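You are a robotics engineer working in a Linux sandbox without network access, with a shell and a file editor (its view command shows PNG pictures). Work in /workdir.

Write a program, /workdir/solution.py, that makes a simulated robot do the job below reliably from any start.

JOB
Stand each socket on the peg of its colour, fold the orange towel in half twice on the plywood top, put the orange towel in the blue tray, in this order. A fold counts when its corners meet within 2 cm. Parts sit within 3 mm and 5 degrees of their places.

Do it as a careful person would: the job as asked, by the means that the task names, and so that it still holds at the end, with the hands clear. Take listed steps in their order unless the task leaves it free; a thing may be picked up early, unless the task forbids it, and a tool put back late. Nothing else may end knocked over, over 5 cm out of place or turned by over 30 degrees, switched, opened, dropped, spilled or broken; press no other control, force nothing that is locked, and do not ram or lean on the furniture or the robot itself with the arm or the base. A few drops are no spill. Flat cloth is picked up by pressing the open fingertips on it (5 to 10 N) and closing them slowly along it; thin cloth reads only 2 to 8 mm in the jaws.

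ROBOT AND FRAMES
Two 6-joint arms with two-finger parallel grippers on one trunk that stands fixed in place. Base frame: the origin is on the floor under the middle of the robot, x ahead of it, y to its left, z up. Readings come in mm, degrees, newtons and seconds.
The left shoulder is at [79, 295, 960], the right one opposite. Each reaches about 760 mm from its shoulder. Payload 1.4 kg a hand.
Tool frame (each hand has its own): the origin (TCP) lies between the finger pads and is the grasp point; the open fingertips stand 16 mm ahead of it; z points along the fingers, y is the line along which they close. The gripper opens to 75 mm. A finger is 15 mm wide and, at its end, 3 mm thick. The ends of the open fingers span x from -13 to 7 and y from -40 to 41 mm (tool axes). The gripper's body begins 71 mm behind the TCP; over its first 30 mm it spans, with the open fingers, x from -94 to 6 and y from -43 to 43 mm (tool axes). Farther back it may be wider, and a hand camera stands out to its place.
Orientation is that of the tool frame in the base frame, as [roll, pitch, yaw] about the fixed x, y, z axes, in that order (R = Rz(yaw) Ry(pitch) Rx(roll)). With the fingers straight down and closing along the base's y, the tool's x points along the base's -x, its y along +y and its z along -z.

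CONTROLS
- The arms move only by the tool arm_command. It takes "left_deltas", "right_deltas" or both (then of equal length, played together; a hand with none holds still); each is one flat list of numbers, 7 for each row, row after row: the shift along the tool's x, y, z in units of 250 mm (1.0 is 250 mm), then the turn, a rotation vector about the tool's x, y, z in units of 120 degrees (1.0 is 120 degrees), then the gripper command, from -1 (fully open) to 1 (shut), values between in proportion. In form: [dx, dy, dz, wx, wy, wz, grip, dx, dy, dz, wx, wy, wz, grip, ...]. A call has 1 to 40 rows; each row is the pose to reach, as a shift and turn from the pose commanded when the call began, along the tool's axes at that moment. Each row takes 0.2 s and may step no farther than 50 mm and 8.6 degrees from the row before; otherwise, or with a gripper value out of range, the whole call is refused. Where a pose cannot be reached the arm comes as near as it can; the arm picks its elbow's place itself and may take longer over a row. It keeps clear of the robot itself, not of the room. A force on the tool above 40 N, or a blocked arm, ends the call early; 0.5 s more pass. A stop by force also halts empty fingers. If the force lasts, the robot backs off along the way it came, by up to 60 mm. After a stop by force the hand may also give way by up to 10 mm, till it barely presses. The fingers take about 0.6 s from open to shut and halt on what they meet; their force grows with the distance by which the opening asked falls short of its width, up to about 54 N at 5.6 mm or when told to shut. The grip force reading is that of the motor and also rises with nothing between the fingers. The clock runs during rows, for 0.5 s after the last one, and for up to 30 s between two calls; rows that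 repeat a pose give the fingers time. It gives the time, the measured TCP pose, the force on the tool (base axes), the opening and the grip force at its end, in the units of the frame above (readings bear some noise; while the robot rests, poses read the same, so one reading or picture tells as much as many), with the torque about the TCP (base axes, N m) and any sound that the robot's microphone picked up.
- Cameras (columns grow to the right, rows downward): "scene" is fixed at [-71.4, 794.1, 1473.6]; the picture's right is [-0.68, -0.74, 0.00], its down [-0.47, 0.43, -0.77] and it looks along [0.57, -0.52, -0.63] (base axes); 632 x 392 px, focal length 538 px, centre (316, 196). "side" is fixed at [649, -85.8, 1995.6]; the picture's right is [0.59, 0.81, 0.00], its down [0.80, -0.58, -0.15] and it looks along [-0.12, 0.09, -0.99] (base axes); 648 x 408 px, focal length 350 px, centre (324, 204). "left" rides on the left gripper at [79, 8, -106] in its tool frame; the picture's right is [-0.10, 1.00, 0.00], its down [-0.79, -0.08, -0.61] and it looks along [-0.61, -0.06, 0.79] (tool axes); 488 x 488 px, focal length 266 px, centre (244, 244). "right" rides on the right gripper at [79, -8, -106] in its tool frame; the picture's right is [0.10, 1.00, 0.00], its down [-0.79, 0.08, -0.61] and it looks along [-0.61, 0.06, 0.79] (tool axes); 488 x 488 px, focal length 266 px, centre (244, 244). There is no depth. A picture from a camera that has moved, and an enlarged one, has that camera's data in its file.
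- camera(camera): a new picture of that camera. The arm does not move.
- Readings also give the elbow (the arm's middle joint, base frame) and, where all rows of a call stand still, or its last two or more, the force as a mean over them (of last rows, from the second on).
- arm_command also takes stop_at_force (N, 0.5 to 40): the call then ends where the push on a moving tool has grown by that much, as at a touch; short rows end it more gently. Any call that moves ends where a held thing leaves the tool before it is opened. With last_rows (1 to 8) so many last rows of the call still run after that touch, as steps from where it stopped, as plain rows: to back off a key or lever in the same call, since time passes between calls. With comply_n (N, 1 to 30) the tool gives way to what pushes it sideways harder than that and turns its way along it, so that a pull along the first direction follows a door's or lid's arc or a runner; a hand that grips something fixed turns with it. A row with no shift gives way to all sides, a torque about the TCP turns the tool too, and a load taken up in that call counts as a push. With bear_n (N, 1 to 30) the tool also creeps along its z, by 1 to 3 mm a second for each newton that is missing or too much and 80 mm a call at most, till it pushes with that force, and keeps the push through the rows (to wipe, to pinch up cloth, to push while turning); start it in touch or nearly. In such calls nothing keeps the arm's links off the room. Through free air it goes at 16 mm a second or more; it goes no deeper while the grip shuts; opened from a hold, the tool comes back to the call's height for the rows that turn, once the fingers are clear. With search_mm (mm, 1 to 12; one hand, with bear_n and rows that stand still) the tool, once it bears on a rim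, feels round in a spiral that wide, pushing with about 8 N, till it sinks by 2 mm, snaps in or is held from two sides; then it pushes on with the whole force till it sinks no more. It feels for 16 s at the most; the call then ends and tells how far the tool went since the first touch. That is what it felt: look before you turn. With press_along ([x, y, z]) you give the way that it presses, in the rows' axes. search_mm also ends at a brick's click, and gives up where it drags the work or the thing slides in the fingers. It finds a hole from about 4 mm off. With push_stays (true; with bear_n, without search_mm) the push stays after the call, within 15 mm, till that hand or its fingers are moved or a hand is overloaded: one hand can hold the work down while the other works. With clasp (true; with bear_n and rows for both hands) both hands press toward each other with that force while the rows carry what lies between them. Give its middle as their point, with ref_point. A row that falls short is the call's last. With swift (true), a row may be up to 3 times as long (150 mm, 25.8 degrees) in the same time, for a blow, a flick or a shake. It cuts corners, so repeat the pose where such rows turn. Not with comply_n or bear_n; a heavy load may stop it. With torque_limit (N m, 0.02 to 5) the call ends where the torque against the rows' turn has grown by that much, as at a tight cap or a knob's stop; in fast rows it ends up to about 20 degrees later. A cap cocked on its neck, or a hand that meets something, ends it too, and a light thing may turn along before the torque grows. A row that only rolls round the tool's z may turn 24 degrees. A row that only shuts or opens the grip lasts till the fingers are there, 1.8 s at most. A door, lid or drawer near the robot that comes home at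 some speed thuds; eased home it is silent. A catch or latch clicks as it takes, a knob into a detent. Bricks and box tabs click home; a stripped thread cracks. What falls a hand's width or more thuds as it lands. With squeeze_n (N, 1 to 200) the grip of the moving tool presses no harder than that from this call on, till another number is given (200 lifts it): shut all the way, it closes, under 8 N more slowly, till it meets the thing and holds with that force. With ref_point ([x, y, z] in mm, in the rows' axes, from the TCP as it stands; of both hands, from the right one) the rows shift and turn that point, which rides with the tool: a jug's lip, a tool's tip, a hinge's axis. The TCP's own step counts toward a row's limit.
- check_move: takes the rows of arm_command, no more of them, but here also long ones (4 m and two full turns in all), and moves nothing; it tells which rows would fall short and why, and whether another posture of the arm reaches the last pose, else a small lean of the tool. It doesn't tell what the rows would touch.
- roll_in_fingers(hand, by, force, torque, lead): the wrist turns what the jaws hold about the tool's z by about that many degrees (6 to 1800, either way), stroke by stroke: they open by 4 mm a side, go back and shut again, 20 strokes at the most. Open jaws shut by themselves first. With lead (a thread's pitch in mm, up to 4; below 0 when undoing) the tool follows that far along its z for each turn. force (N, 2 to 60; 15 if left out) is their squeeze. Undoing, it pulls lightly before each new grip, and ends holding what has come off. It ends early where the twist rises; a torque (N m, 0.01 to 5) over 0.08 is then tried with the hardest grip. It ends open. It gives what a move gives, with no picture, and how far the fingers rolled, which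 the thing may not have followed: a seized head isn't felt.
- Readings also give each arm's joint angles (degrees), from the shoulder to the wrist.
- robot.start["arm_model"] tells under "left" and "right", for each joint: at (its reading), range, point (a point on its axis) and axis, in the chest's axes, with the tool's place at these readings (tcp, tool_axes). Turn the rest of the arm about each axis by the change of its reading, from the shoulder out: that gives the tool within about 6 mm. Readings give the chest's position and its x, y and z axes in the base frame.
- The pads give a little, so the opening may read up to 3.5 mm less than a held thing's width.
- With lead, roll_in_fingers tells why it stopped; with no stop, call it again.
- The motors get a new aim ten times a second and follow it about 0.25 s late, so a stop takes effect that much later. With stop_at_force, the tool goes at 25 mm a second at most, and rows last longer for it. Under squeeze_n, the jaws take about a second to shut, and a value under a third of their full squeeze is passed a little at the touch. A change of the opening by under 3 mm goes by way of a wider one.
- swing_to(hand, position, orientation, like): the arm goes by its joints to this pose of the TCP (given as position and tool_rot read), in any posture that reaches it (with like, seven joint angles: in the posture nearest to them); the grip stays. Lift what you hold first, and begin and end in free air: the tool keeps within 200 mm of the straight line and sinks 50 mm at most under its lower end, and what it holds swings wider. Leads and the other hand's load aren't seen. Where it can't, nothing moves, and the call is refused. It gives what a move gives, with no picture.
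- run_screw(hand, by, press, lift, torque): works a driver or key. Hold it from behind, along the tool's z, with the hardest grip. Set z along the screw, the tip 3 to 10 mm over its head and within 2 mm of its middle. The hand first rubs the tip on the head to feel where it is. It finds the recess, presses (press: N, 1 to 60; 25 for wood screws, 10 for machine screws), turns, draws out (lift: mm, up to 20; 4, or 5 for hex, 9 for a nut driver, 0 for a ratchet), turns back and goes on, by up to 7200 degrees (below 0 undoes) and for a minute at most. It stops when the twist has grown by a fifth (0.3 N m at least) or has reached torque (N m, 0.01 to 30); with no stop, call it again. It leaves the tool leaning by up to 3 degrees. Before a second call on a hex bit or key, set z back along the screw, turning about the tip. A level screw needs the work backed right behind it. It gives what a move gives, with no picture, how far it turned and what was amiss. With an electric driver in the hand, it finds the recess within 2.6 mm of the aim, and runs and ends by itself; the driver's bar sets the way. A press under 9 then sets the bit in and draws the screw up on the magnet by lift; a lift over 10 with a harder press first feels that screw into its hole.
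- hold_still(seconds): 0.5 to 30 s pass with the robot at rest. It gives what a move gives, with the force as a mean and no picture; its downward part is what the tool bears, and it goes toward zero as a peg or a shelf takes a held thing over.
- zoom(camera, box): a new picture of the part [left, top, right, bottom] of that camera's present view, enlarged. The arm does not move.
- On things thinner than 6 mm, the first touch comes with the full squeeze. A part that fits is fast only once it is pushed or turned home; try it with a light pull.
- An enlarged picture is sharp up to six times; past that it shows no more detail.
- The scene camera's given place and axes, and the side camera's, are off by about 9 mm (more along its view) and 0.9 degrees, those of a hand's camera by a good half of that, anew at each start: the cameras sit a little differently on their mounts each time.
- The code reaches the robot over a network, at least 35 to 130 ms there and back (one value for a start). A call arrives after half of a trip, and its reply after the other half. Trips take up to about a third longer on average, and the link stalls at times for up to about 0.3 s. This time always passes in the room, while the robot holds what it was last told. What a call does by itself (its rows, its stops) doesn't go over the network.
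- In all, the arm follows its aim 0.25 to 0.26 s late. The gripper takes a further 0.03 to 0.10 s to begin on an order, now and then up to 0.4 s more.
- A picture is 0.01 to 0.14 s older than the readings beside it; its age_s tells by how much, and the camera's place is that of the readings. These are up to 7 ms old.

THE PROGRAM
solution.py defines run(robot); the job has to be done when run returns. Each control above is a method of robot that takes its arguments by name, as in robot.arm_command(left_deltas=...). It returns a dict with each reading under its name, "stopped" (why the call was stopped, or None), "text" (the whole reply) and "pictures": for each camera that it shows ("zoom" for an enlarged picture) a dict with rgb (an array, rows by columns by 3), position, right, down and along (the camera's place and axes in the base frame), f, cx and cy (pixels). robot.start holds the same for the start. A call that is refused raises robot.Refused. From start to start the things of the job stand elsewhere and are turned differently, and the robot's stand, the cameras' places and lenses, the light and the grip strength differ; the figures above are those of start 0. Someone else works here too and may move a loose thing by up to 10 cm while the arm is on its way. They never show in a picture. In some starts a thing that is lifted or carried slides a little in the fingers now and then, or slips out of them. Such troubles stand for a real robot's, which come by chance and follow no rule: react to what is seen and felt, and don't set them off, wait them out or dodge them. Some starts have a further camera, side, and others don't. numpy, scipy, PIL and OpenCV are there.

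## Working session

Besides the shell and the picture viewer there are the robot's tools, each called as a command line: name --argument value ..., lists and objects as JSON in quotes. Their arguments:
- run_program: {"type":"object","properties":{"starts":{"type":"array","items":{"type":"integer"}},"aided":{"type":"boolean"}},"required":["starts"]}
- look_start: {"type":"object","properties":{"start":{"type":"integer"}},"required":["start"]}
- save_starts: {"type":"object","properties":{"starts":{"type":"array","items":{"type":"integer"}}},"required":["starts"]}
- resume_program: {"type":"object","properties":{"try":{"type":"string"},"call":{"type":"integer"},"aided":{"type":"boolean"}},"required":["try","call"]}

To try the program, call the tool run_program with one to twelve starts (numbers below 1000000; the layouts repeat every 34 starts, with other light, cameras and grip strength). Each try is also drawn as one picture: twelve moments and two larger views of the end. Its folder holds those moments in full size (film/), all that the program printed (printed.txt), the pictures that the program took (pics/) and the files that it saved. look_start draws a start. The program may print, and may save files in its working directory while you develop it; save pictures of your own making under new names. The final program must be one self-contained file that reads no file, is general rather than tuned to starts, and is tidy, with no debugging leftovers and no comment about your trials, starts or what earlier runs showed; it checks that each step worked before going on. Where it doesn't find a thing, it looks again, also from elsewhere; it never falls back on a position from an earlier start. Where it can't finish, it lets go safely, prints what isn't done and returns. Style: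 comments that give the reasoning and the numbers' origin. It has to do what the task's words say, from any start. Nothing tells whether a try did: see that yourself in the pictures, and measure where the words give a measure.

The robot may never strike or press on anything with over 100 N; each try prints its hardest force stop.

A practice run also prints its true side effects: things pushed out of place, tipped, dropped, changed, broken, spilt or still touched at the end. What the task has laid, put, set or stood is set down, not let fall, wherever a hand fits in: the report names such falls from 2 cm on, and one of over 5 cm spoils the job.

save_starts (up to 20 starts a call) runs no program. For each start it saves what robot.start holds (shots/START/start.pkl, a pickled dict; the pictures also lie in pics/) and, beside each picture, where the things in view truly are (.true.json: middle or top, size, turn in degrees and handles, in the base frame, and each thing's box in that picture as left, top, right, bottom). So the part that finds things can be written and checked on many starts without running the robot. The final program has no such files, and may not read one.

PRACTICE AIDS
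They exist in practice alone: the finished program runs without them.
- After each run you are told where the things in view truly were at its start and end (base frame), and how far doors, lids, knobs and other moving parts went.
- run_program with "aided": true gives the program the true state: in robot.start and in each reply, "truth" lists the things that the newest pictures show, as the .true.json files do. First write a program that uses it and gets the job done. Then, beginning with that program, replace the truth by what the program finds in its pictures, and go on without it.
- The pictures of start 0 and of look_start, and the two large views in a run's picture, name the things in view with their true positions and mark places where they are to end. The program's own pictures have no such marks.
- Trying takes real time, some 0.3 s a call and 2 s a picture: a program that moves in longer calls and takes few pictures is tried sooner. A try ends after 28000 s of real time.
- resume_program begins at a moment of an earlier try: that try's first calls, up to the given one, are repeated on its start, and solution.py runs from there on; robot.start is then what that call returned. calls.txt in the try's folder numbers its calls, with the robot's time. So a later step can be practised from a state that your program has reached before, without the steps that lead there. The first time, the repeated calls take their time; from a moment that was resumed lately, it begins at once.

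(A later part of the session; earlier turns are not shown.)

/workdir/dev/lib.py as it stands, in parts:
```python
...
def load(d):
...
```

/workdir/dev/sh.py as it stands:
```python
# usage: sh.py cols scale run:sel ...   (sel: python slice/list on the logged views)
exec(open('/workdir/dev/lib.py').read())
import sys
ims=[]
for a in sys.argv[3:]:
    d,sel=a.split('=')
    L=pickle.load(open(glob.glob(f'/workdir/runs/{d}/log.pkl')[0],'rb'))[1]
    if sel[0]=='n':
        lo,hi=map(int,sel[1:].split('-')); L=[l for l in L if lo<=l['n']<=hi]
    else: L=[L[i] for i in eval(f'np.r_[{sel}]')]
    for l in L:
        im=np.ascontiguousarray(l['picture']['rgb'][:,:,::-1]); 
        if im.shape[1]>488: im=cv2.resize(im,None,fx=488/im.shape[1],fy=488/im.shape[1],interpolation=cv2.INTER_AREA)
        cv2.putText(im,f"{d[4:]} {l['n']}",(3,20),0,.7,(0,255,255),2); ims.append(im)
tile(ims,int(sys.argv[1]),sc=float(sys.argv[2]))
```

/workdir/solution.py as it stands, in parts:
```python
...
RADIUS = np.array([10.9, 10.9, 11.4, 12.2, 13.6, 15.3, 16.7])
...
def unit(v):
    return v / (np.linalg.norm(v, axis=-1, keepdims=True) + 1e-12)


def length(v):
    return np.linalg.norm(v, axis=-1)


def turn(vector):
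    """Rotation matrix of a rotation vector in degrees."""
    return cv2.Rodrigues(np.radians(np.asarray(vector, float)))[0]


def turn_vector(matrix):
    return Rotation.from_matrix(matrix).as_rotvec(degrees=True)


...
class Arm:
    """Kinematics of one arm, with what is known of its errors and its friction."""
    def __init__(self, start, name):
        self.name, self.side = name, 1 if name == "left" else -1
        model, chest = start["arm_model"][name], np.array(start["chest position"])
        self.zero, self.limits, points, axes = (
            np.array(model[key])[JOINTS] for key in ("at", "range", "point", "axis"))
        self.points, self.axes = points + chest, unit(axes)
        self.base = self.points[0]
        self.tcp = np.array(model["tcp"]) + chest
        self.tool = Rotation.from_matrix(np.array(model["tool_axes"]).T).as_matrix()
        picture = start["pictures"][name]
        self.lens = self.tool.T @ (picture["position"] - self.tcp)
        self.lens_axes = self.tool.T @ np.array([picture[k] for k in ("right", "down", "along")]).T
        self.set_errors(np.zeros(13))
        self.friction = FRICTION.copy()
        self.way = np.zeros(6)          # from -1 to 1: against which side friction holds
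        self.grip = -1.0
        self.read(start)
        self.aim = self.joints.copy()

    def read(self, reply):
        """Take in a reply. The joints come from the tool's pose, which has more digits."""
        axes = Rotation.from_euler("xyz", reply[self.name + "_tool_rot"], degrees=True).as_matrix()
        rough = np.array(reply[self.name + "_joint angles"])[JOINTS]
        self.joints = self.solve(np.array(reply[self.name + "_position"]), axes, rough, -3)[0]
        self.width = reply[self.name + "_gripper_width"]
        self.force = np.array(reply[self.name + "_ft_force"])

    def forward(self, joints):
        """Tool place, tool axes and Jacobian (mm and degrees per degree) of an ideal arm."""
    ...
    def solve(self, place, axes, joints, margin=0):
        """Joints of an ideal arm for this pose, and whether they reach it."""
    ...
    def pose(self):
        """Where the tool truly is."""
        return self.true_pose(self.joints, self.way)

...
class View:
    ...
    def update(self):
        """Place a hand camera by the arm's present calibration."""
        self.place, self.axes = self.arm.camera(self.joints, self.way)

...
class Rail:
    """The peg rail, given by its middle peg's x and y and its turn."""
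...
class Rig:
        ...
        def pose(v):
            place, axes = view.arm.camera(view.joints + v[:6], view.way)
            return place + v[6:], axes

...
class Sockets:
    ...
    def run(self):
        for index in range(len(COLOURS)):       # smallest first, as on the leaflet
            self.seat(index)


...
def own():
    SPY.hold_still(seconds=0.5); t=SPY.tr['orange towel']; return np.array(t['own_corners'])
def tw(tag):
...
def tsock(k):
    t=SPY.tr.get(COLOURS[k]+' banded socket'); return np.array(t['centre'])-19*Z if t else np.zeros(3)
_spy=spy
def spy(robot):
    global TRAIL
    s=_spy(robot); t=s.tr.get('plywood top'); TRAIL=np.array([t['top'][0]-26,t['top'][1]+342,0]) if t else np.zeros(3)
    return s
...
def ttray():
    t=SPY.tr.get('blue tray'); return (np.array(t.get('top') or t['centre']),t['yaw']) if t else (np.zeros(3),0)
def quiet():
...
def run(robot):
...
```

```bash
cd /workdir && cat > dev/mock.py <<'EOF'
# crude stand-in robot, only to shake out exceptions
import sys,pickle,os,time,importlib.util,numpy as np
from scipy.spatial.transform import Rotation
spec=importlib.util.spec_from_file_location('S','/workdir/solution.py'); S=importlib.util.module_from_spec(spec); spec.loader.exec_module(S)
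import json,glob
n=int(sys.argv[1]) if len(sys.argv)>1 else 0
th={t['name']:t for f in glob.glob(f'/workdir/shots/{n}/pics/*.true.json') for t in json.load(open(f))['things']}
RGB=np.array([[230,100,25],[140,60,180],[230,185,30],[40,160,50],[40,80,190],[200,30,25],[235,235,235]],float)
X,Y,Z=np.eye(3)
class Mock:
    class Refused(Exception): pass
    def __init__(s):
        s.start=pickle.load(open(f'/workdir/shots/{n}/start.pkl','rb')); s.start['truth']=list(th.values())
        s.arms={k:S.Arm(s.start,k) for k in('left','right')}; s.pose={k:a.forward(a.joints)[:2] for k,a in s.arms.items()}; s.w={k:75. for k in s.arms}
        T=th['plywood top']['top']; s.rail=S.Rail([T[0]-26,T[1]+342,0]); s.t=0; s.calls=0; s.pics=0
        s.sock=[[np.array(th[c+' banded socket']['centre'])-19*Z,Z] for c in S.COLOURS]; s.held=None
        s.towel=np.array(th['orange towel']['own_corners']); s.folds=0; t=th['blue tray']; s.tray=np.array(t.get('top') or t['centre']),S.turn(t['yaw']*Z)
    def reply(s):
        r=dict(stopped=None,text='every row is in reach',t=s.t)
        for k,a in s.arms.items():
            p,R=s.pose[k]; r.update({k+'_position':p,k+'_tool_rot':Rotation.from_matrix(R).as_euler('xyz',True),k+'_joint angles':np.insert(a.joints,2,0),k+'_gripper_width':s.w[k],k+'_ft_force':[0,0,0]})
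        return r
    def check_move(s,**k): return s.reply()
    def hold_still(s,**k): return s.reply()
    def arm_command(s,**kw):
        s.calls+=1
        for k,a in s.arms.items():
            if k+'_deltas' not in kw: continue
            rows=np.reshape(kw[k+'_deltas'],(-1,7)); p0,R0=s.pose[k]; assert len(rows)<=40
            for r in rows:
                p,R=p0+R0@r[:3]*250,R0@S.turn(r[3:6]*120); assert S.length(p-s.pose[k][0])<=50 and S.length(S.turn_vector(R.T@s.pose[k][1]))<=8.6
                s.pose[k]=p,R; a.joints,ok=a.solve(p,R,a.joints)
                if not ok: print('unreachable',k,p,a.joints)
            w=(1-r[6])*37.5
            if k=='left' and s.held and w>2*S.RADIUS[s.held[0]]: s.sock[s.held[0]][0][2]=S.RAIL_TOP; s.held=None
            if k=='left' and w<5 and not s.held:
                for i,(f,ax) in enumerate(s.sock):
                    if S.length(f+30*ax-p)<18: s.held=i,R.T@(f-p)*[1,0,1],R.T@ax
            if k=='left' and s.held: i,f,ax=s.held; s.sock[i]=[p+R@f,R@ax]; w=2*S.RADIUS[i]-1
            elif w<1 and(p[2]<765 or 0<s.w[k]<9): w=(2.4,4.8,7.5,7.5)[s.folds]
            elif k=='right' and 0<s.w[k]<9 and w>9:
                s.folds+=1
                c,h=((p+[-50,165,0],(80,185)),(p+[-10,-55,0],(80,92)),(s.tray[0],(80,92)))[min(s.folds,3)-1]
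                s.towel=np.array([[c[0]+a_*h[0],c[1]+b*h[1],736] for a_,b in((-1,1),(-1,-1),(1,-1),(1,1))])
            s.w[k]=w
        s.t+=.2*len(rows)+.6
        return s.reply()
    def camera(s,camera): return s.zoom(camera,None)
    def zoom(s,camera,box):
        s.pics+=1; P=dict(s.start['pictures'][camera]); H,W=P['rgb'].shape[:2]
        if camera in s.arms:
            a=s.arms[camera]; P['position'],A=a.camera(a.joints,0); P['right'],P['down'],P['along']=A.T
        if box: z=W/(box[2]-box[0]); P['f']*=z; P['cx']=(P['cx']-box[0])*z; P['cy']=(P['cy']-box[1])*z
        o=np.array(P['position']); u,v=np.meshgrid(np.arange(2*W)/2+.25,np.arange(2*H)/2+.25)
        d=(np.stack([(u-P['cx'])/P['f'],(v-P['cy'])/P['f'],u*0+1],-1)@np.array([P['right'],P['down'],P['along']])).astype(np.float32)
        hit=lambda z:o+d*((z-o[2])/np.minimum(d[...,2:],-1e-3)); im=np.zeros(d.shape)+[185,150,95]
        g=hit(736); m=True
        for a,b in zip(s.towel,np.roll(s.towel,-1,0)): m=m&((g-a)@np.cross(Z,b-a)>0)
        im[m]=[205,90,45]; im[(abs((hit(765)-s.tray[0])@s.tray[1])[...,:2]<132).all(-1)]=[55,100,150]
        g=hit(S.RAIL_TOP); m=(abs(g-s.rail.pegs[3]+12*X)[...,:2]<[36,145]).all(-1); c=np.zeros((m.sum(),3))+30
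        for l,col in zip(s.rail.labels,RGB): c[(abs(g[m]-l)[:,:2]<6.1).all(-1)]=col
        im[m]=c; dn=d/np.linalg.norm(d,axis=-1,keepdims=True)
        for i in sorted(range(7),key=lambda i:-S.length(s.sock[i][0]-o)):
            f,ax=s.sock[i]; e=f+19*ax-o; m=dn@S.unit(e)>np.cos(30/S.length(e)); D=dn[m]; c=im[m]; R=S.RADIUS[i]
            w=o-f; Dp=D-np.outer(D@ax,ax); wp=w-(w@ax)*ax; A=(Dp**2).sum(1); B=Dp@wp; q=B*B-A*(wp@wp-R*R); t=(-B-np.sqrt(abs(q)))/A; h=w@ax+t*(D@ax)
            c[(q>0)&(h>0)&(h<38)]=[120,100,75]; c[(q>0)&(h>16)&(h<28.3)]=RGB[i]
            for e in(0,38):
                if (w@ax-e)*(e-19)>0: r=S.length(wp+((e-w@ax)/(D@ax))[:,None]*Dp); c[r<R]=150; c[r<.72*R]=40
            im[m]=c
        P['rgb']=im.reshape(H,2,W,2,3).mean((1,3)).astype(np.uint8)
        return dict(pictures={'zoom' if box else camera:P})
os.makedirs('/tmp/mock',exist_ok=True); os.chdir('/tmp/mock'); S.FRICTION*=1e-3; S.PLAY*=0; S.STIFFNESS*=100
m=Mock()
if len(sys.argv)>2: exec(sys.argv[2])
t=time.time(); open('out.txt','w'); S.run(m); print(open('out.txt').read()); print('sim',m.t,'calls',m.calls,'pics',m.pics,'real',time.time()-t)
EOF
python3 dev/mock.py 11 2>&1 | cut -c1-170 | tail -80
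```

```text
5 {'brush': 35, 'open2': 50, 'out2': 5, 'tilt2': 4, 'n2': 7, 'open3': 60, 'high': 75}
Traceback (most recent call last):
  File "/workdir/solution.py", line 1297, in run
    rail=calibrate_on_rail(rig,rig.left,towel)
  File "/workdir/solution.py", line 859, in calibrate_on_rail
    tips, rail, sightings = see_fingertips(rig, arm, towel), find_rail(rig, arm), []
                            ~~~~~~~~~~~~~~^^^^^^^^^^^^^^^^^
  File "/workdir/solution.py", line 820, in see_fingertips
    raise Trouble(f"the {arm.name} fingertips cannot be made out")
S.Trouble: the left fingertips cannot be made out


sim 9.200000000000001 calls 5 pics 4 real 1.195042371749878
```

```bash
cd /workdir && sed -i 's/^m=Mock()/m=Mock(); S.fingertip_pixels=lambda v:v.project(S.FINGERTIPS,(v.arm.lens,v.arm.lens_axes))/' dev/mock.py && python3 dev/mock.py 11 2>&1 | cut -c1-170 | tail -80
```

```text
5 {'brush': 35, 'open2': 50, 'out2': 5, 'tilt2': 4, 'n2': 7, 'open3': 60, 'high': 75}
22 rail [7, 7, 6, 6, 7, 7, 7] [-0.  -0.1 -0. ] [-0. -0.  0. -0. -0. -0. -0. -0. -0. -0.  0. -0.  0.] 0.05
26 survey 1 {4: (0, 1.0), 6: (1, 1.0), 5: (0, 1.0), 0: (0, 1.0), 2: (0, 1.0), 3: (0, 1.0), 1: (1, 1.0)}
32 orange held 20.8 [-1.5  0.  -0. ] 1.0
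35   hover [-1.4 -0.  -0.7] [-0.2 -0.1] 1.0 2 [ 1.   0.3 23.2]
37   down [-0.3 -0.  -2. ] [0 0 0]
40   seat [-0.3  0.  -0. ] 1.0 [-190.   -41.8  735. ]
46 purple held 20.8 [-1.5  0.  -0. ] 1.0
49   hover [-0.1 -0.  -0.1] [-0.  0.] 1.0 3 [ 0.1 -0.1 22.2]
50   down [-0.3 -0.  -2. ] [0 0 0]
53   seat [-0.4 -0.  -0. ] 1.0 [-87.  121.4 735. ]
59 yellow held 21.8 [-1.5  0.  -0. ] 1.0
62   hover [-0.7 -0.  -0.4] [-0.1 -0. ] 1.0 3 [ 0.5  0.1 22.6]
63   down [-0.3 -0.  -2. ] [0 0 0]
66   seat [-0.4 -0.  -0. ] 1.0 [-104.   42.  735.]
72 green held 23.4 [-1.5  0.  -0. ] 1.0
75   hover [-0.8 -0.  -0.4] [-0.1 -0. ] 1.0 3 [ 0.5  0.  22.7]
76   down [-0.3 -0.  -2. ] [0 0 0]
79   seat [-0.3  0.  -0.1] 1.0 [-143.  103.  735.]
85 blue held 26.2 [-1.5  0.  -0. ] 1.0
88   hover [-1.1 -0.  -0.4] [-0.2  0. ] 1.0 3 [ 0.8 -0.  22.8]
89   down [-0.3 -0.  -2. ] [0 0 0]
92   seat [-0.3  0.  -0. ] 1.0 [-163.  -107.6  735. ]
98 red held 29.6 [-1.5  0.  -0. ] 1.0
101   hover [-0.8 -0.  -0.4] [-0.1  0. ] 1.0 3 [ 0.5 -0.1 22.6]
102   down [-0.3 -0.  -2. ] [0 0 0]
105   seat [-0.3  0.  -0. ] 1.0 [-111.    90.2  735. ]
111 white held 32.4 [-1.5  0.  -0. ] 1.0
114   hover [-0.8 -0.  -0.4] [-0.2  0. ] 1.0 2 [ 0.6 -0.2 22.6]
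115   down [-0.3  0.  -2. ] [0 0 0]
118   seat [-0.4  0.  -0. ] 1.0 [-104.    -7.6  735. ]
137 cal [3, 2, 3, 4, 4, 2, 2] [-0.   0.   0.  -0.  -0.   0.   0.   0.   0.   0.  -0.   0.   0.4] 0.05
141 towel [367. 314. 367. 312.] 115964
147   touch [-0.1  0.  -1.1] -0.02 [0 0 0]
148   pinch left 2.4 [-0.1  0.  -1.1]
153   touch [-0.1 -0.  -1.1] 0.02 [0 0 0]
154   pinch right 2.4 [-0.1 -0.  -1.1]
158   far left 2.4 None
159   far right 2.4 None
161   far left 2.4 None
162   far right 2.4 [49.7  1.3  0. ]
163   laid [-0.  0.  8.] [-0. -0.  8.]
164 laid [[250, 179, 736], [295, -188, 736], [610, -150, 736], [564, 217, 736]] 749.0
173 GAP fold1 [-314  -38    0] [-315  -38    0] [564 217 736] 0.99 749.0
175 towel [366. 158. 362. 156.] 57560
177   corner [-0.2 -4.5  0. ]
181   touch [-0.1 -0.1 -1.2] 3.96 [0 0 0]
182   pinch right 4.8 [-0.1 -0.1 -1.2]
185   w 4.8
186 lifted [[250, 179, 736], [295, -188, 736], [610, -150, 736], [564, 217, 736]] 749.0
188   far right 4.8 None
190   far right 4.8 None
191   laid [ 0.  0. 13.]
192 laid [[250, 179, 736], [295, -188, 736], [610, -150, 736], [564, 217, 736]] 749.0
198 GAP fold2 [-314  -38    0] [-269 -405    0] [  46 -367    0] [564 217 736] 0.99 749.0
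208 tray [  0.3  -0.3 -15. ] [263.7 264. ] -0.07
210 towel [182. 156. 182. 156.] 28692
215   touch [-0.1 -0.1 -1.3] 1.96 [0 0 0]
216   pinch right 7.5 [-0.1 -0.1 -1.3]
222 GAP rim [-314  -38    0] [-269 -405    0] [  46 -367    0] [564 217 736] 0.99 749.0
223   w 7.5
Traceback (most recent call last):
  File "/workdir/solution.py", line 1302, in run
    t=Towel(rig,towel); t.first_fold(); t.second_fold(); t.to_tray(); rig.rest(*rig.arms)
                                                         ~~~~~~~~~^^
  File "/workdir/solution.py", line 1230, in to_tray
    self.survey()
    ~~~~~~~~~~~^^
  File "/workdir/solution.py", line 1114, in survey
    raise Trouble("the towel is nowhere to be seen")
S.Trouble: the towel is nowhere to be seen


sim 254.60000000000002 calls 141 pics 74 real 23.098541498184204
```

```bash
cd /workdir && sed -i 's/        im\[m\]=\[205,90,45\]; \(.*\)$/        \1; im[m]=[205,90,45]/' dev/mock.py
```

```text
(no output)
```

run_program --starts '[34,36,39,40,43,45,46,47,53,59,64,65]' --aided true

```text
start 34: the program ran to its end; ended at 329 s after 257 calls; force stops 0; side effects: none; picture: runs/012_start34/film.png
truly, at the start (base frame, mm): orange banded socket middle [354.0, 391.0, 754.0], turned 40.0 degrees; purple banded socket middle [463.0, 305.0, 754.0], turned -70.0 degrees; yellow banded socket middle [406.0, 165.0, 754.0], turned 175.0 degrees; green banded socket middle [435.0, 350.0, 754.0], turned -17.0 degrees; blue banded socket middle [372.0, 215.0, 754.0], turned 150.0 degrees; red banded socket middle [399.0, 481.0, 754.0], turned -172.0 degrees; white banded socket middle [436.0, 412.0, 754.0], turned -25.0 degrees; orange towel middle [530.0, -35.0, 736.0], its own corners [[350.0, 129.0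, 736.0], [395.0, -238.0, 736.0], [710.0, -200.0, 736.0], [664.0, 167.0, 736.0]], 99% lying open; plywood top top [580.0, -20.0, 735.0], turned -90.0 degrees; blue tray top [621.0, -439.0, 739.0], turned -87.0 degrees; socket set leaflet middle [705.0, 391.0, 868.0], turned -89.0 degrees
truly, at the end (base frame, mm): orange banded socket middle [553.0, 429.0, 766.0], turned 36.0 degrees; purple banded socket middle [555.0, 395.0, 766.0], turned -60.0 degrees; yellow banded socket middle [553.0, 359.0, 766.0], turned -157.0 degrees; green banded socket middle [554.0, 323.0, 766.0], turned -21.0 degrees; blue banded socket middle [555.0, 283.0, 766.0], turned 164.0 degrees; red banded socket middle [554.0, 243.0, 766.0], turned 153.0 degrees; white banded socket middle [436.0, 412.0, 754.0], turned -25.0 degrees; orange towel middle [616.0, -458.0, 743.0], its own corners [[688.0, -370.0, 745.0], [696.0, -369.0, 742.0], [704.0, -387.0, 752.0], [686.0, -368.0, 740.0]], 26% lying open; plywood top top [580.0, -20.0, 735.0], turned -90.0 degrees; blue tray top [621.0, -439.0, 739.0], turned -87.0 degrees; blue tray middle [621.0, -439.0, 750.0], turned -87.0 degrees; socket set leaflet middle [705.0, 391.0, 868.0], turned -89.0 degrees

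start 36: the program ran to its end; ended at 339 s after 266 calls; force stops 1, the hardest at 40 N; side effects: none; picture: runs/012_start36/film.png
truly, at the start (base frame, mm): orange banded socket middle [388.0, 375.0, 754.0], turned 93.0 degrees; purple banded socket middle [526.0, 425.0, 754.0], turned -3.0 degrees; yellow banded socket middle [383.0, 292.0, 754.0], turned -177.0 degrees; green banded socket middle [458.0, 490.0, 754.0], turned 8.0 degrees; blue banded socket middle [427.0, 204.0, 754.0], turned -83.0 degrees; red banded socket middle [462.0, 424.0, 754.0], turned -93.0 degrees; white banded socket middle [469.0, 318.0, 754.0], turned -150.0 degrees; orange towel middle [563.0, 11.0, 736.0], its own corners [[383.0, 175.0, 736.0], [428.0, -192.0, 736.0], [744.0, -154.0, 736.0], [697.0, 214.0, 736.0]], 99% lying open; plywood top top [630.0, 30.0, 735.0], turned -90.0 degrees; blue tray top [523.0, -376.0, 739.0], turned -92.0 degrees
truly, at the end (base frame, mm): orange banded socket middle [604.0, 480.0, 766.0], turned 98.0 degrees; purple banded socket middle [604.0, 444.0, 766.0], turned -3.0 degrees; yellow banded socket middle [604.0, 409.0, 766.0], turned -167.0 degrees; green banded socket middle [604.0, 371.0, 766.0], turned -10.0 degrees; blue banded socket middle [604.0, 335.0, 766.0], turned -66.0 degrees; red banded socket middle [604.0, 295.0, 766.0], turned -110.0 degrees; white banded socket middle [604.0, 252.0, 766.0], turned -156.0 degrees; orange towel middle [512.0, -349.0, 750.0], its own corners [[579.0, -218.0, 764.0], [573.0, -306.0, 742.0], [628.0, -457.0, 743.0], [508.0, -202.0, 736.0]], 37% lying open; plywood top top [630.0, 30.0, 735.0], turned -90.0 degrees; blue tray top [523.0, -376.0, 739.0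], turned -92.0 degrees; blue tray middle [523.0, -376.0, 750.0], turned -92.0 degrees

start 39: the program ran to its end; ended at 339 s after 256 calls; force stops 2, the hardest at 40 N; side effects: none; picture: runs/012_start39/film.png
truly, at the start (base frame, mm): orange banded socket middle [442.0, 241.0, 754.0], turned 122.0 degrees; purple banded socket middle [446.0, 399.0, 754.0], turned -100.0 degrees; yellow banded socket middle [395.0, 208.0, 754.0], turned -178.0 degrees; green banded socket middle [573.0, 497.0, 754.0], turned 84.0 degrees; blue banded socket middle [449.0, 168.0, 754.0], turned 169.0 degrees; red banded socket middle [382.0, 436.0, 754.0], turned -177.0 degrees; white banded socket middle [443.0, 499.0, 754.0], turned 2.0 degrees; orange towel middle [530.0, -35.0, 736.0], its own corners [[350.0, 129.0, 736.0], [395.0, -238.0, 736.0], [710.0, -200.0, 736.0], [664.0, 168.0, 736.0]], 99% lying open; plywood top top [580.0, -20.0, 735.0], turned -90.0 degrees; blue tray top [564.0, -414.0, 739.0], turned -75.0 degrees; socket set leaflet middle [715.0, 392.0, 868.0], turned -91.0 degrees
truly, at the end (base frame, mm): orange banded socket middle [554.0, 429.0, 766.0], turned 146.0 degrees; purple banded socket middle [555.0, 394.0, 766.0], turned -103.0 degrees; yellow banded socket middle [553.0, 359.0, 766.0], turned -156.0 degrees; green banded socket middle [553.0, 322.0, 766.0], turned 66.0 degrees; blue banded socket middle [554.0, 285.0, 766.0], turned -173.0 degrees; red banded socket middle [554.0, 245.0, 766.0], turned 156.0 degrees; white banded socket middle [554.0, 202.0, 766.0], turned -39.0 degrees; orange towel middle [521.0, -418.0, 744.0], its own corners [[572.0, -315.0, 743.0], [588.0, -317.0, 740.0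], [596.0, -331.0, 746.0], [569.0, -316.0, 740.0]], 27% lying open; plywood top top [580.0, -20.0, 735.0], turned -90.0 degrees; blue tray top [564.0, -414.0, 739.0], turned -75.0 degrees; blue tray middle [564.0, -414.0, 750.0], turned -75.0 degrees

start 40: the program ran to its end; ended at 335 s after 269 calls; force stops 0; side effects: none; picture: runs/012_start40/film.png
truly, at the start (base frame, mm): orange banded socket middle [476.0, 207.0, 754.0], turned 57.0 degrees; purple banded socket middle [467.0, 310.0, 754.0], turned -86.0 degrees; yellow banded socket middle [485.0, 259.0, 754.0], turned 163.0 degrees; green banded socket middle [551.0, 442.0, 754.0], turned 42.0 degrees; blue banded socket middle [402.0, 256.0, 754.0], turned -127.0 degrees; red banded socket middle [530.0, 131.0, 754.0], turned 172.0 degrees; white banded socket middle [433.0, 120.0, 754.0], turned 86.0 degrees; orange towel middle [580.0, -85.0, 736.0], its own corners [[400.0, 79.0, 736.0], [445.0, -288.0, 736.0], [760.0, -250.0, 736.0], [714.0, 117.0, 736.0]], 99% lying open; plywood top top [630.0, -70.0, 735.0], turned -90.0 degrees; blue tray top [539.0, -454.0, 739.0], turned -90.0 degrees
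truly, at the end (base frame, mm): orange banded socket middle [603.0, 379.0, 766.0], turned 78.0 degrees; purple banded socket middle [604.0, 344.0, 766.0], turned -102.0 degrees; yellow banded socket middle [604.0, 308.0, 766.0], turned 169.0 degrees; green banded socket middle [604.0, 272.0, 766.0], turned 24.0 degrees; blue banded socket middle [604.0, 234.0, 766.0], turned -125.0 degrees; red banded socket middle [604.0, 195.0, 766.0], turned -178.0 degrees; white banded socket middle [603.0, 152.0, 766.0], turned 93.0 degrees; orange towel middle [524.0, -410.0, 749.0], its own corners [[572.0, -289.0, 750.0], [610.0, -325.0, 750.0], [648.0, -545.0, 740.0], [553.0, -269.0, 736.0]], 38% lying open; plywood top top [630.0, -70.0, 735.0], turned -90.0 degrees; blue tray top [539.0, -454.0, 739.0], turned -90.0 degrees; blue tray middle [539.0, -454.0, 750.0], turned -90.0 degrees

start 43: the program ran to its end; ended at 348 s after 278 calls; force stops 0; side effects: none; picture: runs/012_start43/film.png
truly, at the start (base frame, mm): orange banded socket middle [365.0, 467.0, 754.0], turned 93.0 degrees; purple banded socket middle [314.0, 493.0, 754.0], turned -8.0 degrees; yellow banded socket middle [301.0, 263.0, 754.0], turned 93.0 degrees; green banded socket middle [419.0, 459.0, 754.0], turned 21.0 degrees; blue banded socket middle [416.0, 274.0, 754.0], turned 31.0 degrees; red banded socket middle [313.0, 361.0, 754.0], turned 26.0 degrees; white banded socket middle [350.0, 581.0, 754.0], turned -56.0 degrees; orange towel middle [480.0, 65.0, 736.0], its own corners [[300.0, 229.0, 736.0], [345.0, -138.0, 736.0], [660.0, -100.0, 736.0], [614.0, 267.0, 736.0]], 99% lying open; plywood top top [530.0, 80.0, 735.0], turned -90.0 degrees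; blue tray top [501.0, -339.0, 739.0], turned -64.0 degrees
truly, at the end (base frame, mm): orange banded socket middle [375.0, 513.0, 745.0], turned -144.0 degrees; purple banded socket middle [505.0, 495.0, 766.0], turned -11.0 degrees; yellow banded socket middle [504.0, 459.0, 766.0], turned 122.0 degrees; green banded socket middle [409.0, 486.0, 747.0], turned 25.0 degrees; blue banded socket middle [505.0, 384.0, 766.0], turned 46.0 degrees; red banded socket middle [504.0, 343.0, 766.0], turned 19.0 degrees; white banded socket middle [350.0, 581.0, 754.0], turned -56.0 degrees; orange towel middle [512.0, -358.0, 743.0], its own corners [[540.0, -253.0, 742.0], [554.0, -237.0, 742.0], [569.0, -251.0, 745.0], [538.0, -254.0, 740.0]], 29% lying open; plywood top top [530.0, 80.0, 735.0], turned -90.0 degrees; blue tray top [501.0, -339.0, 739.0], turned -64.0 degrees; blue tray middle [501.0, -339.0, 750.0], turned -64.0 degrees

start 45: the program ran to its end; ended at 346 s after 280 calls; force stops 0; side effects: none; picture: runs/012_start45/film.png
truly, at the start (base frame, mm): orange banded socket middle [264.0, 437.0, 754.0], turned -132.0 degrees; purple banded socket middle [367.0, 566.0, 754.0], turned 80.0 degrees; yellow banded socket middle [350.0, 451.0, 754.0], turned -91.0 degrees; green banded socket middle [311.0, 475.0, 754.0], turned 173.0 degrees; blue banded socket middle [291.0, 226.0, 754.0], turned 66.0 degrees; red banded socket middle [343.0, 384.0, 754.0], turned 127.0 degrees; white banded socket middle [350.0, 245.0, 754.0], turned 53.0 degrees; orange towel middle [430.0, 15.0, 736.0], its own corners [[250.0, 179.0, 736.0], [295.0, -188.0, 736.0], [610.0, -150.0, 736.0], [564.0, 217.0, 736.0]], 99% lying open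; plywood top top [480.0, 30.0, 735.0], turned -90.0 degrees; blue tray top [409.0, -361.0, 739.0], turned -92.0 degrees; socket set leaflet middle [624.0, 443.0, 868.0], turned -91.0 degrees; blue tray middle [409.0, -361.0, 750.0], turned -92.0 degrees
truly, at the end (base frame, mm): orange banded socket middle [454.0, 480.0, 766.0], turned -161.0 degrees; purple banded socket middle [455.0, 445.0, 766.0], turned 66.0 degrees; yellow banded socket middle [454.0, 409.0, 766.0], turned -102.0 degrees; green banded socket middle [454.0, 373.0, 766.0], turned 149.0 degrees; blue banded socket middle [454.0, 335.0, 766.0], turned 89.0 degrees; red banded socket middle [454.0, 295.0, 766.0], turned 107.0 degrees; white banded socket middle [454.0, 252.0, 766.0], turned 58.0 degrees; orange towel middle [409.0, -375.0, 744.0], its own corners [[478.0, -277.0, 747.0], [489.0, -293.0, 741.0], [499.0, -315.0, 751.0], [477.0, -275.0, 740.0]], 27% lying open; plywood top top [480.0, 30.0, 735.0], turned -90.0 degrees; blue tray top [409.0, -361.0, 739.0], turned -92.0 degrees; blue tray middle [409.0, -361.0, 750.0], turned -92.0 degrees; socket set leaflet middle [624.0, 443.0, 868.0], turned -91.0 degrees

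start 46: the program ran to its end; ended at 330 s after 262 calls; force stops 0; side effects: none; picture: runs/012_start46/film.png
truly, at the start (base frame, mm): orange banded socket middle [371.0, 387.0, 754.0], turned 134.0 degrees; purple banded socket middle [487.0, 313.0, 754.0], turned 173.0 degrees; yellow banded socket middle [390.0, 483.0, 754.0], turned 108.0 degrees; green banded socket middle [440.0, 357.0, 754.0], turned -110.0 degrees; blue banded socket middle [425.0, 417.0, 754.0], turned 152.0 degrees; red banded socket middle [396.0, 276.0, 754.0], turned -91.0 degrees; white banded socket middle [395.0, 178.0, 754.0], turned 176.0 degrees; orange towel middle [530.0, -35.0, 736.0], its own corners [[350.0, 129.0, 736.0], [395.0, -238.0, 736.0], [710.0, -200.0, 736.0], [664.0, 167.0, 736.0]], 99% lying open; plywood top top [580.0, -20.0, 735.0], turned -90.0 degrees; blue tray top [628.0, -422.0, 739.0], turned -109.0 degrees
truly, at the end (base frame, mm): orange banded socket middle [554.0, 428.0, 766.0], turned 134.0 degrees; purple banded socket middle [554.0, 395.0, 766.0], turned -178.0 degrees; yellow banded socket middle [555.0, 359.0, 766.0], turned 86.0 degrees; green banded socket middle [553.0, 322.0, 766.0], turned -114.0 degrees; blue banded socket middle [555.0, 284.0, 766.0], turned 139.0 degrees; red banded socket middle [554.0, 245.0, 766.0], turned -91.0 degrees; white banded socket middle [554.0, 202.0, 766.0], turned -173.0 degrees; orange towel middle [622.0, -449.0, 743.0], its own corners [[716.0, -403.0, 741.0], [745.0, -404.0, 742.0], [739.0, -419.0, 750.0], [716.0, -402.0, 740.0]], 28% lying open; plywood top top [580.0, -20.0, 735.0], turned -90.0 degrees; blue tray top [628.0, -422.0, 739.0], turned -109.0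 degrees; blue tray middle [628.0, -422.0, 750.0], turned -109.0 degrees

start 47: the program ran to its end; ended at 357 s after 283 calls; force stops 0; side effects: none; picture: runs/012_start47/film.png
truly, at the start (base frame, mm): orange banded socket middle [316.0, 132.0, 754.0], turned -158.0 degrees; purple banded socket middle [464.0, 455.0, 754.0], turned -102.0 degrees; yellow banded socket middle [396.0, 67.0, 754.0], turned 172.0 degrees; green banded socket middle [347.0, 277.0, 754.0], turned -147.0 degrees; blue banded socket middle [299.0, 283.0, 754.0], turned 110.0 degrees; red banded socket middle [345.0, 206.0, 754.0], turned -124.0 degrees; white banded socket middle [416.0, 125.0, 754.0], turned 115.0 degrees; orange towel middle [480.0, -135.0, 736.0], its own corners [[300.0, 29.0, 736.0], [344.0, -338.0, 736.0], [660.0, -300.0, 736.0], [614.0, 67.0, 736.0]], 99% lying open; plywood top top [530.0, -120.0, 735.0], turned -90.0 degrees; blue tray top [463.0, -527.0, 739.0], turned -103.0 degrees
truly, at the end (base frame, mm): orange banded socket middle [504.0, 329.0, 766.0], turned -114.0 degrees; purple banded socket middle [504.0, 294.0, 766.0], turned -123.0 degrees; yellow banded socket middle [504.0, 259.0, 766.0], turned -150.0 degrees; green banded socket middle [504.0, 222.0, 766.0], turned -153.0 degrees; blue banded socket middle [504.0, 184.0, 766.0], turned 81.0 degrees; red banded socket middle [504.0, 145.0, 766.0], turned -115.0 degrees; white banded socket middle [504.0, 103.0, 766.0], turned 119.0 degrees; orange towel middle [459.0, -552.0, 743.0], its own corners [[555.0, -478.0, 742.0], [551.0, -490.0, 743.0], [554.0, -507.0, 752.0], [555.0, -476.0, 740.0]], 27% lying open; plywood top top [530.0, -120.0,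 735.0], turned -90.0 degrees; blue tray top [463.0, -527.0, 739.0], turned -103.0 degrees; blue tray middle [463.0, -527.0, 750.0], turned -103.0 degrees; socket set leaflet middle [677.0, 285.0, 868.0], turned -90.0 degrees

start 53: the program ran to its end; ended at 312 s after 260 calls; force stops 0; side effects: none; picture: runs/012_start53/film.png
truly, at the start (base frame, mm): orange banded socket middle [301.0, 406.0, 754.0], turned 25.0 degrees; purple banded socket middle [318.0, 279.0, 754.0], turned 147.0 degrees; yellow banded socket middle [340.0, 511.0, 754.0], turned -141.0 degrees; green banded socket middle [345.0, 337.0, 754.0], turned -17.0 degrees; blue banded socket middle [282.0, 189.0, 754.0], turned -131.0 degrees; red banded socket middle [276.0, 352.0, 754.0], turned 159.0 degrees; white banded socket middle [368.0, 222.0, 754.0], turned 152.0 degrees; orange towel middle [430.0, -35.0, 736.0], its own corners [[250.0, 129.0, 736.0], [295.0, -238.0, 736.0], [610.0, -200.0, 736.0], [564.0, 167.0, 736.0]], 99% lying open; plywood top top [480.0, -20.0, 735.0], turned -90.0 degrees; blue tray top [478.0, -423.0, 739.0], turned -86.0 degrees; socket set leaflet middle [621.0, 391.0, 868.0], turned -92.0 degrees
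truly, at the end (base frame, mm): orange banded socket middle [453.0, 429.0, 766.0], turned -8.0 degrees; purple banded socket middle [454.0, 394.0, 766.0], turned 162.0 degrees; yellow banded socket middle [455.0, 359.0, 766.0], turned -170.0 degrees; green banded socket middle [454.0, 322.0, 766.0], turned -22.0 degrees; blue banded socket middle [454.0, 285.0, 766.0], turned -111.0 degrees; red banded socket middle [454.0, 245.0, 766.0], turned 123.0 degrees; white banded socket middle [455.0, 202.0, 766.0], turned 153.0 degrees; orange towel middle [472.0, -438.0, 743.0], its own corners [[537.0, -343.0, 742.0], [543.0, -343.0, 743.0], [552.0, -357.0, 753.0], [536.0, -343.0, 740.0]], 27% lying open; plywood top top [480.0, -20.0, 735.0], turned -90.0 degrees; blue tray top [478.0, -423.0, 739.0], turned -86.0 degrees; blue tray middle [478.0, -423.0, 750.0], turned -86.0 degrees; socket set leaflet middle [621.0, 391.0, 868.0], turned -92.0 degrees

start 59: the program ran to its end; ended at 306 s after 255 calls; force stops 0; side effects: none; picture: runs/012_start59/film.png
truly, at the start (base frame, mm): orange banded socket middle [402.0, 518.0, 754.0], turned 111.0 degrees; purple banded socket middle [375.0, 378.0, 754.0], turned 75.0 degrees; yellow banded socket middle [303.0, 423.0, 754.0], turned 161.0 degrees; green banded socket middle [298.0, 259.0, 754.0], turned -71.0 degrees; blue banded socket middle [247.0, 471.0, 754.0], turned 93.0 degrees; red banded socket middle [350.0, 286.0, 754.0], turned -24.0 degrees; white banded socket middle [356.0, 444.0, 754.0], turned 65.0 degrees; orange towel middle [430.0, 15.0, 736.0], its own corners [[250.0, 179.0, 736.0], [295.0, -188.0, 736.0], [610.0, -150.0, 736.0], [564.0, 217.0, 736.0]],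 99% lying open; plywood top top [480.0, 30.0, 735.0], turned -90.0 degrees; blue tray top [503.0, -333.0, 739.0], turned -96.0 degrees; socket set leaflet middle [634.0, 435.0, 868.0], turned -90.0 degrees
truly, at the end (base frame, mm): orange banded socket middle [454.0, 479.0, 766.0], turned 102.0 degrees; purple banded socket middle [454.0, 444.0, 766.0], turned 82.0 degrees; yellow banded socket middle [454.0, 409.0, 766.0], turned 149.0 degrees; green banded socket middle [454.0, 373.0, 766.0], turned -51.0 degrees; blue banded socket middle [454.0, 334.0, 766.0], turned 37.0 degrees; red banded socket middle [454.0, 295.0, 766.0], turned -17.0 degrees; white banded socket middle [453.0, 253.0, 766.0], turned 31.0 degrees; orange towel middle [493.0, -354.0, 743.0], its own corners [[577.0, -282.0, 741.0], [582.0, -266.0, 740.0], [585.0, -282.0, 744.0], [574.0, -280.0, 740.0]], 27% lying open; plywood top top [480.0, 30.0, 735.0], turned -90.0 degrees; blue tray top [503.0, -333.0, 739.0], turned -96.0 degrees; blue tray middle [503.0, -333.0, 750.0], turned -96.0 degrees; socket set leaflet middle [634.0, 435.0, 868.0], turned -90.0 degrees

start 64: the program ran to its end; ended at 32 s after 29 calls; force stops 0; side effects: none; picture: runs/012_start64/film.png
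truly, at the start (base frame, mm): orange banded socket middle [518.0, 356.0, 754.0], turned 124.0 degrees; purple banded socket middle [478.0, 170.0, 754.0], turned -9.0 degrees; yellow banded socket middle [392.0, 391.0, 754.0], turned 153.0 degrees; green banded socket middle [468.0, 113.0, 754.0], turned 100.0 degrees; blue banded socket middle [544.0, 291.0, 754.0], turned -159.0 degrees; red banded socket middle [513.0, 500.0, 754.0], turned -94.0 degrees; white banded socket middle [475.0, 297.0, 754.0], turned -9.0 degrees; orange towel middle [580.0, -85.0, 736.0], its own corners [[400.0, 79.0, 736.0], [445.0, -288.0, 736.0], [760.0, -250.0, 736.0], [714.0, 118.0, 736.0]], 99% lying open; plywood top top [630.0, -70.0, 735.0], turned -90.0 degrees; blue tray top [672.0, -467.0, 739.0], turned -77.0 degrees
truly, at the end (base frame, mm): orange banded socket middle [518.0, 356.0, 754.0], turned 124.0 degrees; purple banded socket middle [478.0, 170.0, 754.0], turned -9.0 degrees; yellow banded socket middle [392.0, 391.0, 754.0], turned 153.0 degrees; green banded socket middle [468.0, 113.0, 754.0], turned 100.0 degrees; blue banded socket middle [544.0, 291.0, 754.0], turned -159.0 degrees; red banded socket middle [513.0, 500.0, 754.0], turned -94.0 degrees; white banded socket middle [475.0, 297.0, 754.0], turned -9.0 degrees; orange towel middle [580.0, -85.0, 736.0], its own corners [[400.0, 79.0, 736.0], [445.0, -288.0, 736.0], [760.0, -250.0, 736.0], [714.0, 118.0, 736.0]], 99% lying open; plywood top top [630.0, -70.0, 735.0], turned -90.0 degrees; blue tray top [672.0, -467.0, 739.0], turned -77.0 degrees

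start 65: the program ran to its end; ended at 345 s after 275 calls; force stops 0; side effects: none; picture: runs/012_start65/film.png
truly, at the start (base frame, mm): orange banded socket middle [445.0, 84.0, 754.0], turned -158.0 degrees; purple banded socket middle [404.0, 274.0, 754.0], turned -34.0 degrees; yellow banded socket middle [453.0, 198.0, 754.0], turned -175.0 degrees; green banded socket middle [453.0, 311.0, 754.0], turned 16.0 degrees; blue banded socket middle [352.0, 329.0, 754.0], turned -91.0 degrees; red banded socket middle [459.0, 262.0, 754.0], turned 76.0 degrees; white banded socket middle [375.0, 172.0, 754.0], turned 19.0 degrees; orange towel middle [530.0, -135.0, 736.0], its own corners [[350.0, 29.0, 736.0], [394.0, -338.0, 736.0], [710.0, -300.0, 736.0], [664.0, 67.0, 736.0]], 99% lying open; plywood top top [580.0, -120.0, 735.0], turned -90.0 degrees; blue tray top [500.0, -510.0, 739.0], turned -79.0 degrees; blue tray middle [500.0, -510.0, 750.0], turned -79.0 degrees
truly, at the end (base frame, mm): orange banded socket middle [554.0, 329.0, 766.0], turned -125.0 degrees; purple banded socket middle [554.0, 295.0, 766.0], turned -31.0 degrees; yellow banded socket middle [554.0, 259.0, 766.0], turned -165.0 degrees; green banded socket middle [554.0, 223.0, 766.0], turned -16.0 degrees; blue banded socket middle [555.0, 184.0, 766.0], turned -110.0 degrees; red banded socket middle [554.0, 144.0, 766.0], turned 66.0 degrees; white banded socket middle [554.0, 102.0, 766.0], turned 17.0 degrees; orange towel middle [515.0, -539.0, 744.0], its own corners [[571.0, -438.0, 746.0], [572.0, -437.0, 748.0], [577.0, -450.0, 748.0], [572.0, -437.0, 740.0]], 25% lying open; plywood top top [580.0, -120.0, 735.0], turned -90.0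 degrees; blue tray top [500.0, -510.0, 739.0], turned -79.0 degrees; blue tray middle [500.0, -510.0, 750.0], turned -79.0 degrees
```

```bash
cd /workdir; for d in runs/012*; do echo "== ${d#runs/012_} $(head -1 $d/out.txt | tr -d "'{}:" )"; grep -E 'GAP|^  \[|Trouble|Error' $d/out.txt | grep -v rim | tr -s ' ' | cut -c1-130; echo "  pinch: $(grep -E ' pinch| w ' $d/out.txt | awk '{if($2=="w")printf "(%s) ",$3; else printf "%s ",$4}')"; echo "  down: $(grep ' down' $d/out.txt | tr -d '[' | tr ']' ' ' | awk '{printf "%s ",$5}')"; done
```

```text
== start34 0 brush 50, open2 50, out2 5, tilt2 0, n2 7, open3 60, high 55
202 GAP fold1 [ 2 -6 10] [-8 3 17] [508 156 736] 0.51 753.0
228 GAP fold2 [ 2 -5 6] [8 3 6] [11 -4 16] [511 80 736] 0.26 754.0
256 GAP end [ 2 -2 5] [10 -1 2] [ 18 -19 12] [ 686 -368 740] 0.26 765.0
  pinch: 2.6 2.4 5.0 (5.0) 3.4 (3.4) 
  down: 1. 0.9 -0.4 -0.6 -0.1 -0.2 
== start36 1 brush 35, open2 50, out2 5, tilt2 2, n2 7, open3 60, high 55
201 GAP fold1 [24 -4 11] [11 6 8] [537 207 736] 0.51 756.0
228 GAP fold2 [ 62 -40 11] [ 13 -54 27] [ 94 -259 0] [544 173 736] 0.37 774.0
 [248 row 4 (right hand): the force on the tool passed its limit at 40 N (the readings are from after the stop)]
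265 GAP end [ 71 -16 28] [ 65 -104 6] [ 120 -255 7] [ 508 -202 736] 0.37 780.0
  pinch: 2.4 2.4 2.7 (2.7) 2.0 (2.0) 
  down: -0.6 -0.4 2.2 0.2 0.2 -0.3 -0.5 
== start39 2 brush 50, open2 50, out2 5, tilt2 4, n2 7, open3 60, high 55
198 GAP fold1 [ 0 -3 14] [-7 3 16] [510 158 736] 0.5 753.0
 [223 ght hand): the force on the tool passed its limit at 40 N (the readings are from after the stop)]
223 GAP fold2 [ 3 -2 4] [17 5 0] [17 0 12] [514 81 736] 0.28 755.0
 [238 row 10 (right hand): the held thing left the tool]
 [249 row 1 (right hand): the force on the tool passed its limit at 40 N (the readings are from after the stop)]
255 GAP end [3 1 3] [19 -1 0] [ 27 -15 6] [ 569 -316 740] 0.27 767.0
  pinch: 2.2 2.2 5.3 (5.3) 3.4 (3.4) 
  down: -1.1 -1.4 -0.5 -1.1 -0.4 0.2 -0.7 
== start40 3 brush 35, open2 50, out2 5, tilt2 0, n2 7, open3 60, high 75
208 GAP fold1 [ 0 -4 14] [-7 2 16] [575 106 736] 0.51 753.0
233 GAP fold2 [ 16 -23 2] [ 2 20 13] [ 107 -147 0] [563 56 736] 0.36 763.0
268 GAP end [ 19 -20 14] [ 57 -56 14] [ 95 -276 4] [ 553 -269 736] 0.38 778.0
  pinch: 2.4 2.2 10.1 (9.9) 2.0 (2.0) 
  down: 0.4 1.2 -0.7 -0.5 1. 0.9 2.9 
== start43 4 brush 50, open2 50, out2 5, tilt2 2, n2 7, open3 60, high 75
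 [33 row 10 (left hand): the held thing left the tool]
 [56 row 8 (left hand): the held thing left the tool]
 [107 row 9 (left hand): the held thing left the tool]
223 GAP fold1 [-4 1 13] [-6 1 15] [463 259 736] 0.5 751.0
248 GAP fold2 [2 1 2] [20 20 1] [20 15 8] [465 184 736] 0.29 755.0
277 GAP end [2 1 2] [16 17 2] [31 3 5] [ 538 -254 740] 0.29 763.0
  pinch: 2.2 2.5 4.5 (4.3) 11.2 (3.1) 
  down: -0.8 -0.6 -0.5 -0.1 
== start45 5 brush 35, open2 50, out2 5, tilt2 4, n2 7, open3 60, high 75
223 GAP fold1 [ 1 -7 11] [-7 4 16] [453 211 736] 0.51 752.0
248 GAP fold2 [ 2 -4 8] [11 -6 1] [ 12 -13 20] [456 137 736] 0.27 756.0
279 GAP end [ 1 -2 7] [ 12 -18 1] [ 22 -40 11] [ 477 -275 740] 0.27 769.0
  pinch: 2.9 2.5 6.5 (6.5) 6.5 (3.2) 
  down: -0.8 -0.3 -0.4 -0.1 -0.6 0.7 -1.5 
== start46 6 brush 50, open2 60, out2 5, tilt2 0, n2 7, open3 60, high 55
196 GAP fold1 [-3 -3 12] [-5 2 15] [507 159 736] 0.51 752.0
 [206 row 13 (right hand): the held thing left the tool]
224 GAP fold2 [ 2 -2 1] [31 16 3] [33 -1 11] [503 86 736] 0.29 759.0
 [242 row 13 (right hand): the held thing left the tool]
261 GAP end [ 0 -1 1] [29 -2 2] [ 23 -17 10] [ 716 -402 740] 0.28 765.0
  pinch: 2.3 2.7 4.2 (3.8) 4.9 (4.9) 
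  down: -0.3 0.1 -0.6 -0.1 0. -0.2 -0.5 
== start47 7 brush 35, open2 60, out2 5, tilt2 2, n2 7, open3 60, high 55
228 GAP fold1 [ 1 -6 1] [-11 4 17] [460 58 736] 0.52 753.0
253 GAP fold2 [ 1 -5 1] [ 1 -9 5] [ 0 -14 22] [461 -12 736] 0.25 758.0
 [267 row 13 (right hand): the held thing left the tool]
282 GAP end [ 0 -2 2] [ -4 -14 3] [ -1 -31 12] [ 555 -476 740] 0.27 761.0
  pinch: 2.4 2.4 4.5 (4.5) 7.3 (6.6) 
  down: -0. -0.7 -0.6 -0.7 11.6 0.8 -0.8 -0.4 
== start53 8 brush 50, open2 60, out2 5, tilt2 4, n2 7, open3 60, high 55
200 GAP fold1 [-3 1 13] [-8 4 15] [457 159 736] 0.52 752.0
226 GAP fold2 [ 2 -1 1] [9 3 2] [ 8 0 15] [457 80 736] 0.26 757.0
 [244 row 14 (right hand): the held thing left the tool]
259 GAP end [1 0 2] [7 0 3] [ 16 -14 13] [ 536 -343 740] 0.27 765.0
  pinch: 2.2 2.4 4.1 (3.8) 4.3 (4.1) 
  down: -0.4 -0.5 -0.4 0.2 -1.2 0.1 -0.4 
== start59 9 brush 35, open2 60, out2 5, tilt2 0, n2 7, open3 60, high 75
198 GAP fold1 [-2 -4 15] [-7 5 17] [460 208 736] 0.52 753.0
223 GAP fold2 [ 2 -1 2] [ 0 -33 29] [ 4 -51 24] [466 125 736] 0.25 765.0
254 GAP end [ 3 -2 1] [ 8 14 0] [11 -2 4] [ 574 -280 740] 0.27 762.0
  pinch: 2.2 2.2 3.7 (3.7) 6.3 (5.9) 
  down: -0.6 -0.6 -0.3 -0.5 -0.8 -1.1 -0.6 
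== start64 10 brush 50, open2 60, out2 5, tilt2 2, n2 7, open3 60, high 75
 raise Trouble("the peg rail is nowhere to be seen")
<run_path>.Trouble: the peg rail is nowhere to be seen
  pinch: 
  down: 
== start65 11 brush 35, open2 60, out2 5, tilt2 4, n2 7, open3 60, high 75
216 GAP fold1 [-6 -4 15] [-7 2 16] [508 59 736] 0.51 752.0
241 GAP fold2 [-1 -2 6] [ 0 4 11] [ 1 -11 6] [508 -20 736] 0.26 774.0
274 GAP end [-1 -1 6] [0 0 8] [ 5 -13 8] [ 572 -437 740] 0.25 771.0
  pinch: 2.4 2.4 7.2 (4.0) 5.6 (5.6) 
  down: 0.1 0.8 -0.5 -0.3 -0.4 -0.4 -1.7 
```

```bash
cd /workdir && python3 dev/sh.py 5 .62 012_start53=n184-259; tail -32 runs/012_start53/out.txt | tr -s ' '| cut -c1-150
```

```text
174 touch [-1.2 -1. 0.6] 0.39 [ 0.1 -0.1 6.8]
175 pinch left 2.2 [ 0.9 -0.2 1.1]
180 touch [-1.1 -0.8 1.2] 0.08 [-1.3 1.3 9.1]
181 pinch right 2.4 [4.7 0.3 1.3]
185 far left 2.2 [-16.6 4.5 0. ]
186 far right 2.4 [-13.4 1.6 0. ]
188 far left 2.2 [-1.2 1. 0. ]
189 far right 2.4 [ 0.5 -0.4 0. ]
190 laid [ 2.1 -0. 8.3] [-0.9 1.1 8. ]
191 laid [[423, 161, 745], [430, -206, 744], [463, -213, 736], [457, 159, 736]] 762.0
200 GAP fold1 [-3 1 13] [-8 4 15] [457 159 736] 0.52 752.0
202 towel [380. 160. 382. 162.] 60514
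204 corner [-2.7 1.3 0. ]
209 touch [-1.6 -0.2 2.2] 3.84 [1.1 0.9 8.3]
210 pinch right 4.1 [-5.1 -0.9 1.5]
213 w 3.8
214 lifted [[457, 78, 747], [444, -210, 903], [447, -221, 872], [458, 79, 736]] 903.0
216 far right 3.8 [ 6.5 11.5 0. ]
218 far right 3.8 [ 1.3 -2.4 0. ]
219 laid [ 1.5 0.4 14. ]
220 laid [[460, 78, 737], [458, 10, 763], [460, 12, 750], [458, 79, 736]] 774.0
226 GAP fold2 [ 2 -1 1] [9 3 2] [ 8 0 15] [457 80 736] 0.26 757.0
236 tray [-11. -2.5 -15. ] [258.2 267.8] -0.19
238 towel [180. 168. 188. 172.] 32108
243 touch [-2.7 -0.8 2.4] 1.49 [-1.3 -2.4 9.4]
 [244 row 14 (right hand): the held thing left the tool]
245 touch [-3.7 4. 3. ] 2.67 [ 0.8 1. 10.3]
246 pinch right 4.3 [-3.7 4.1 3. ]
252 GAP rim [1 0 1] [9 0 2] [14 -8 15] [ 527 -239 736] 0.22 822.0
253 w 4.1
258 towel [189. 160. 174. 180.] 31984
259 GAP end [1 0 2] [7 0 3] [ 16 -14 13] [ 536 -343 740] 0.27 765.0
```

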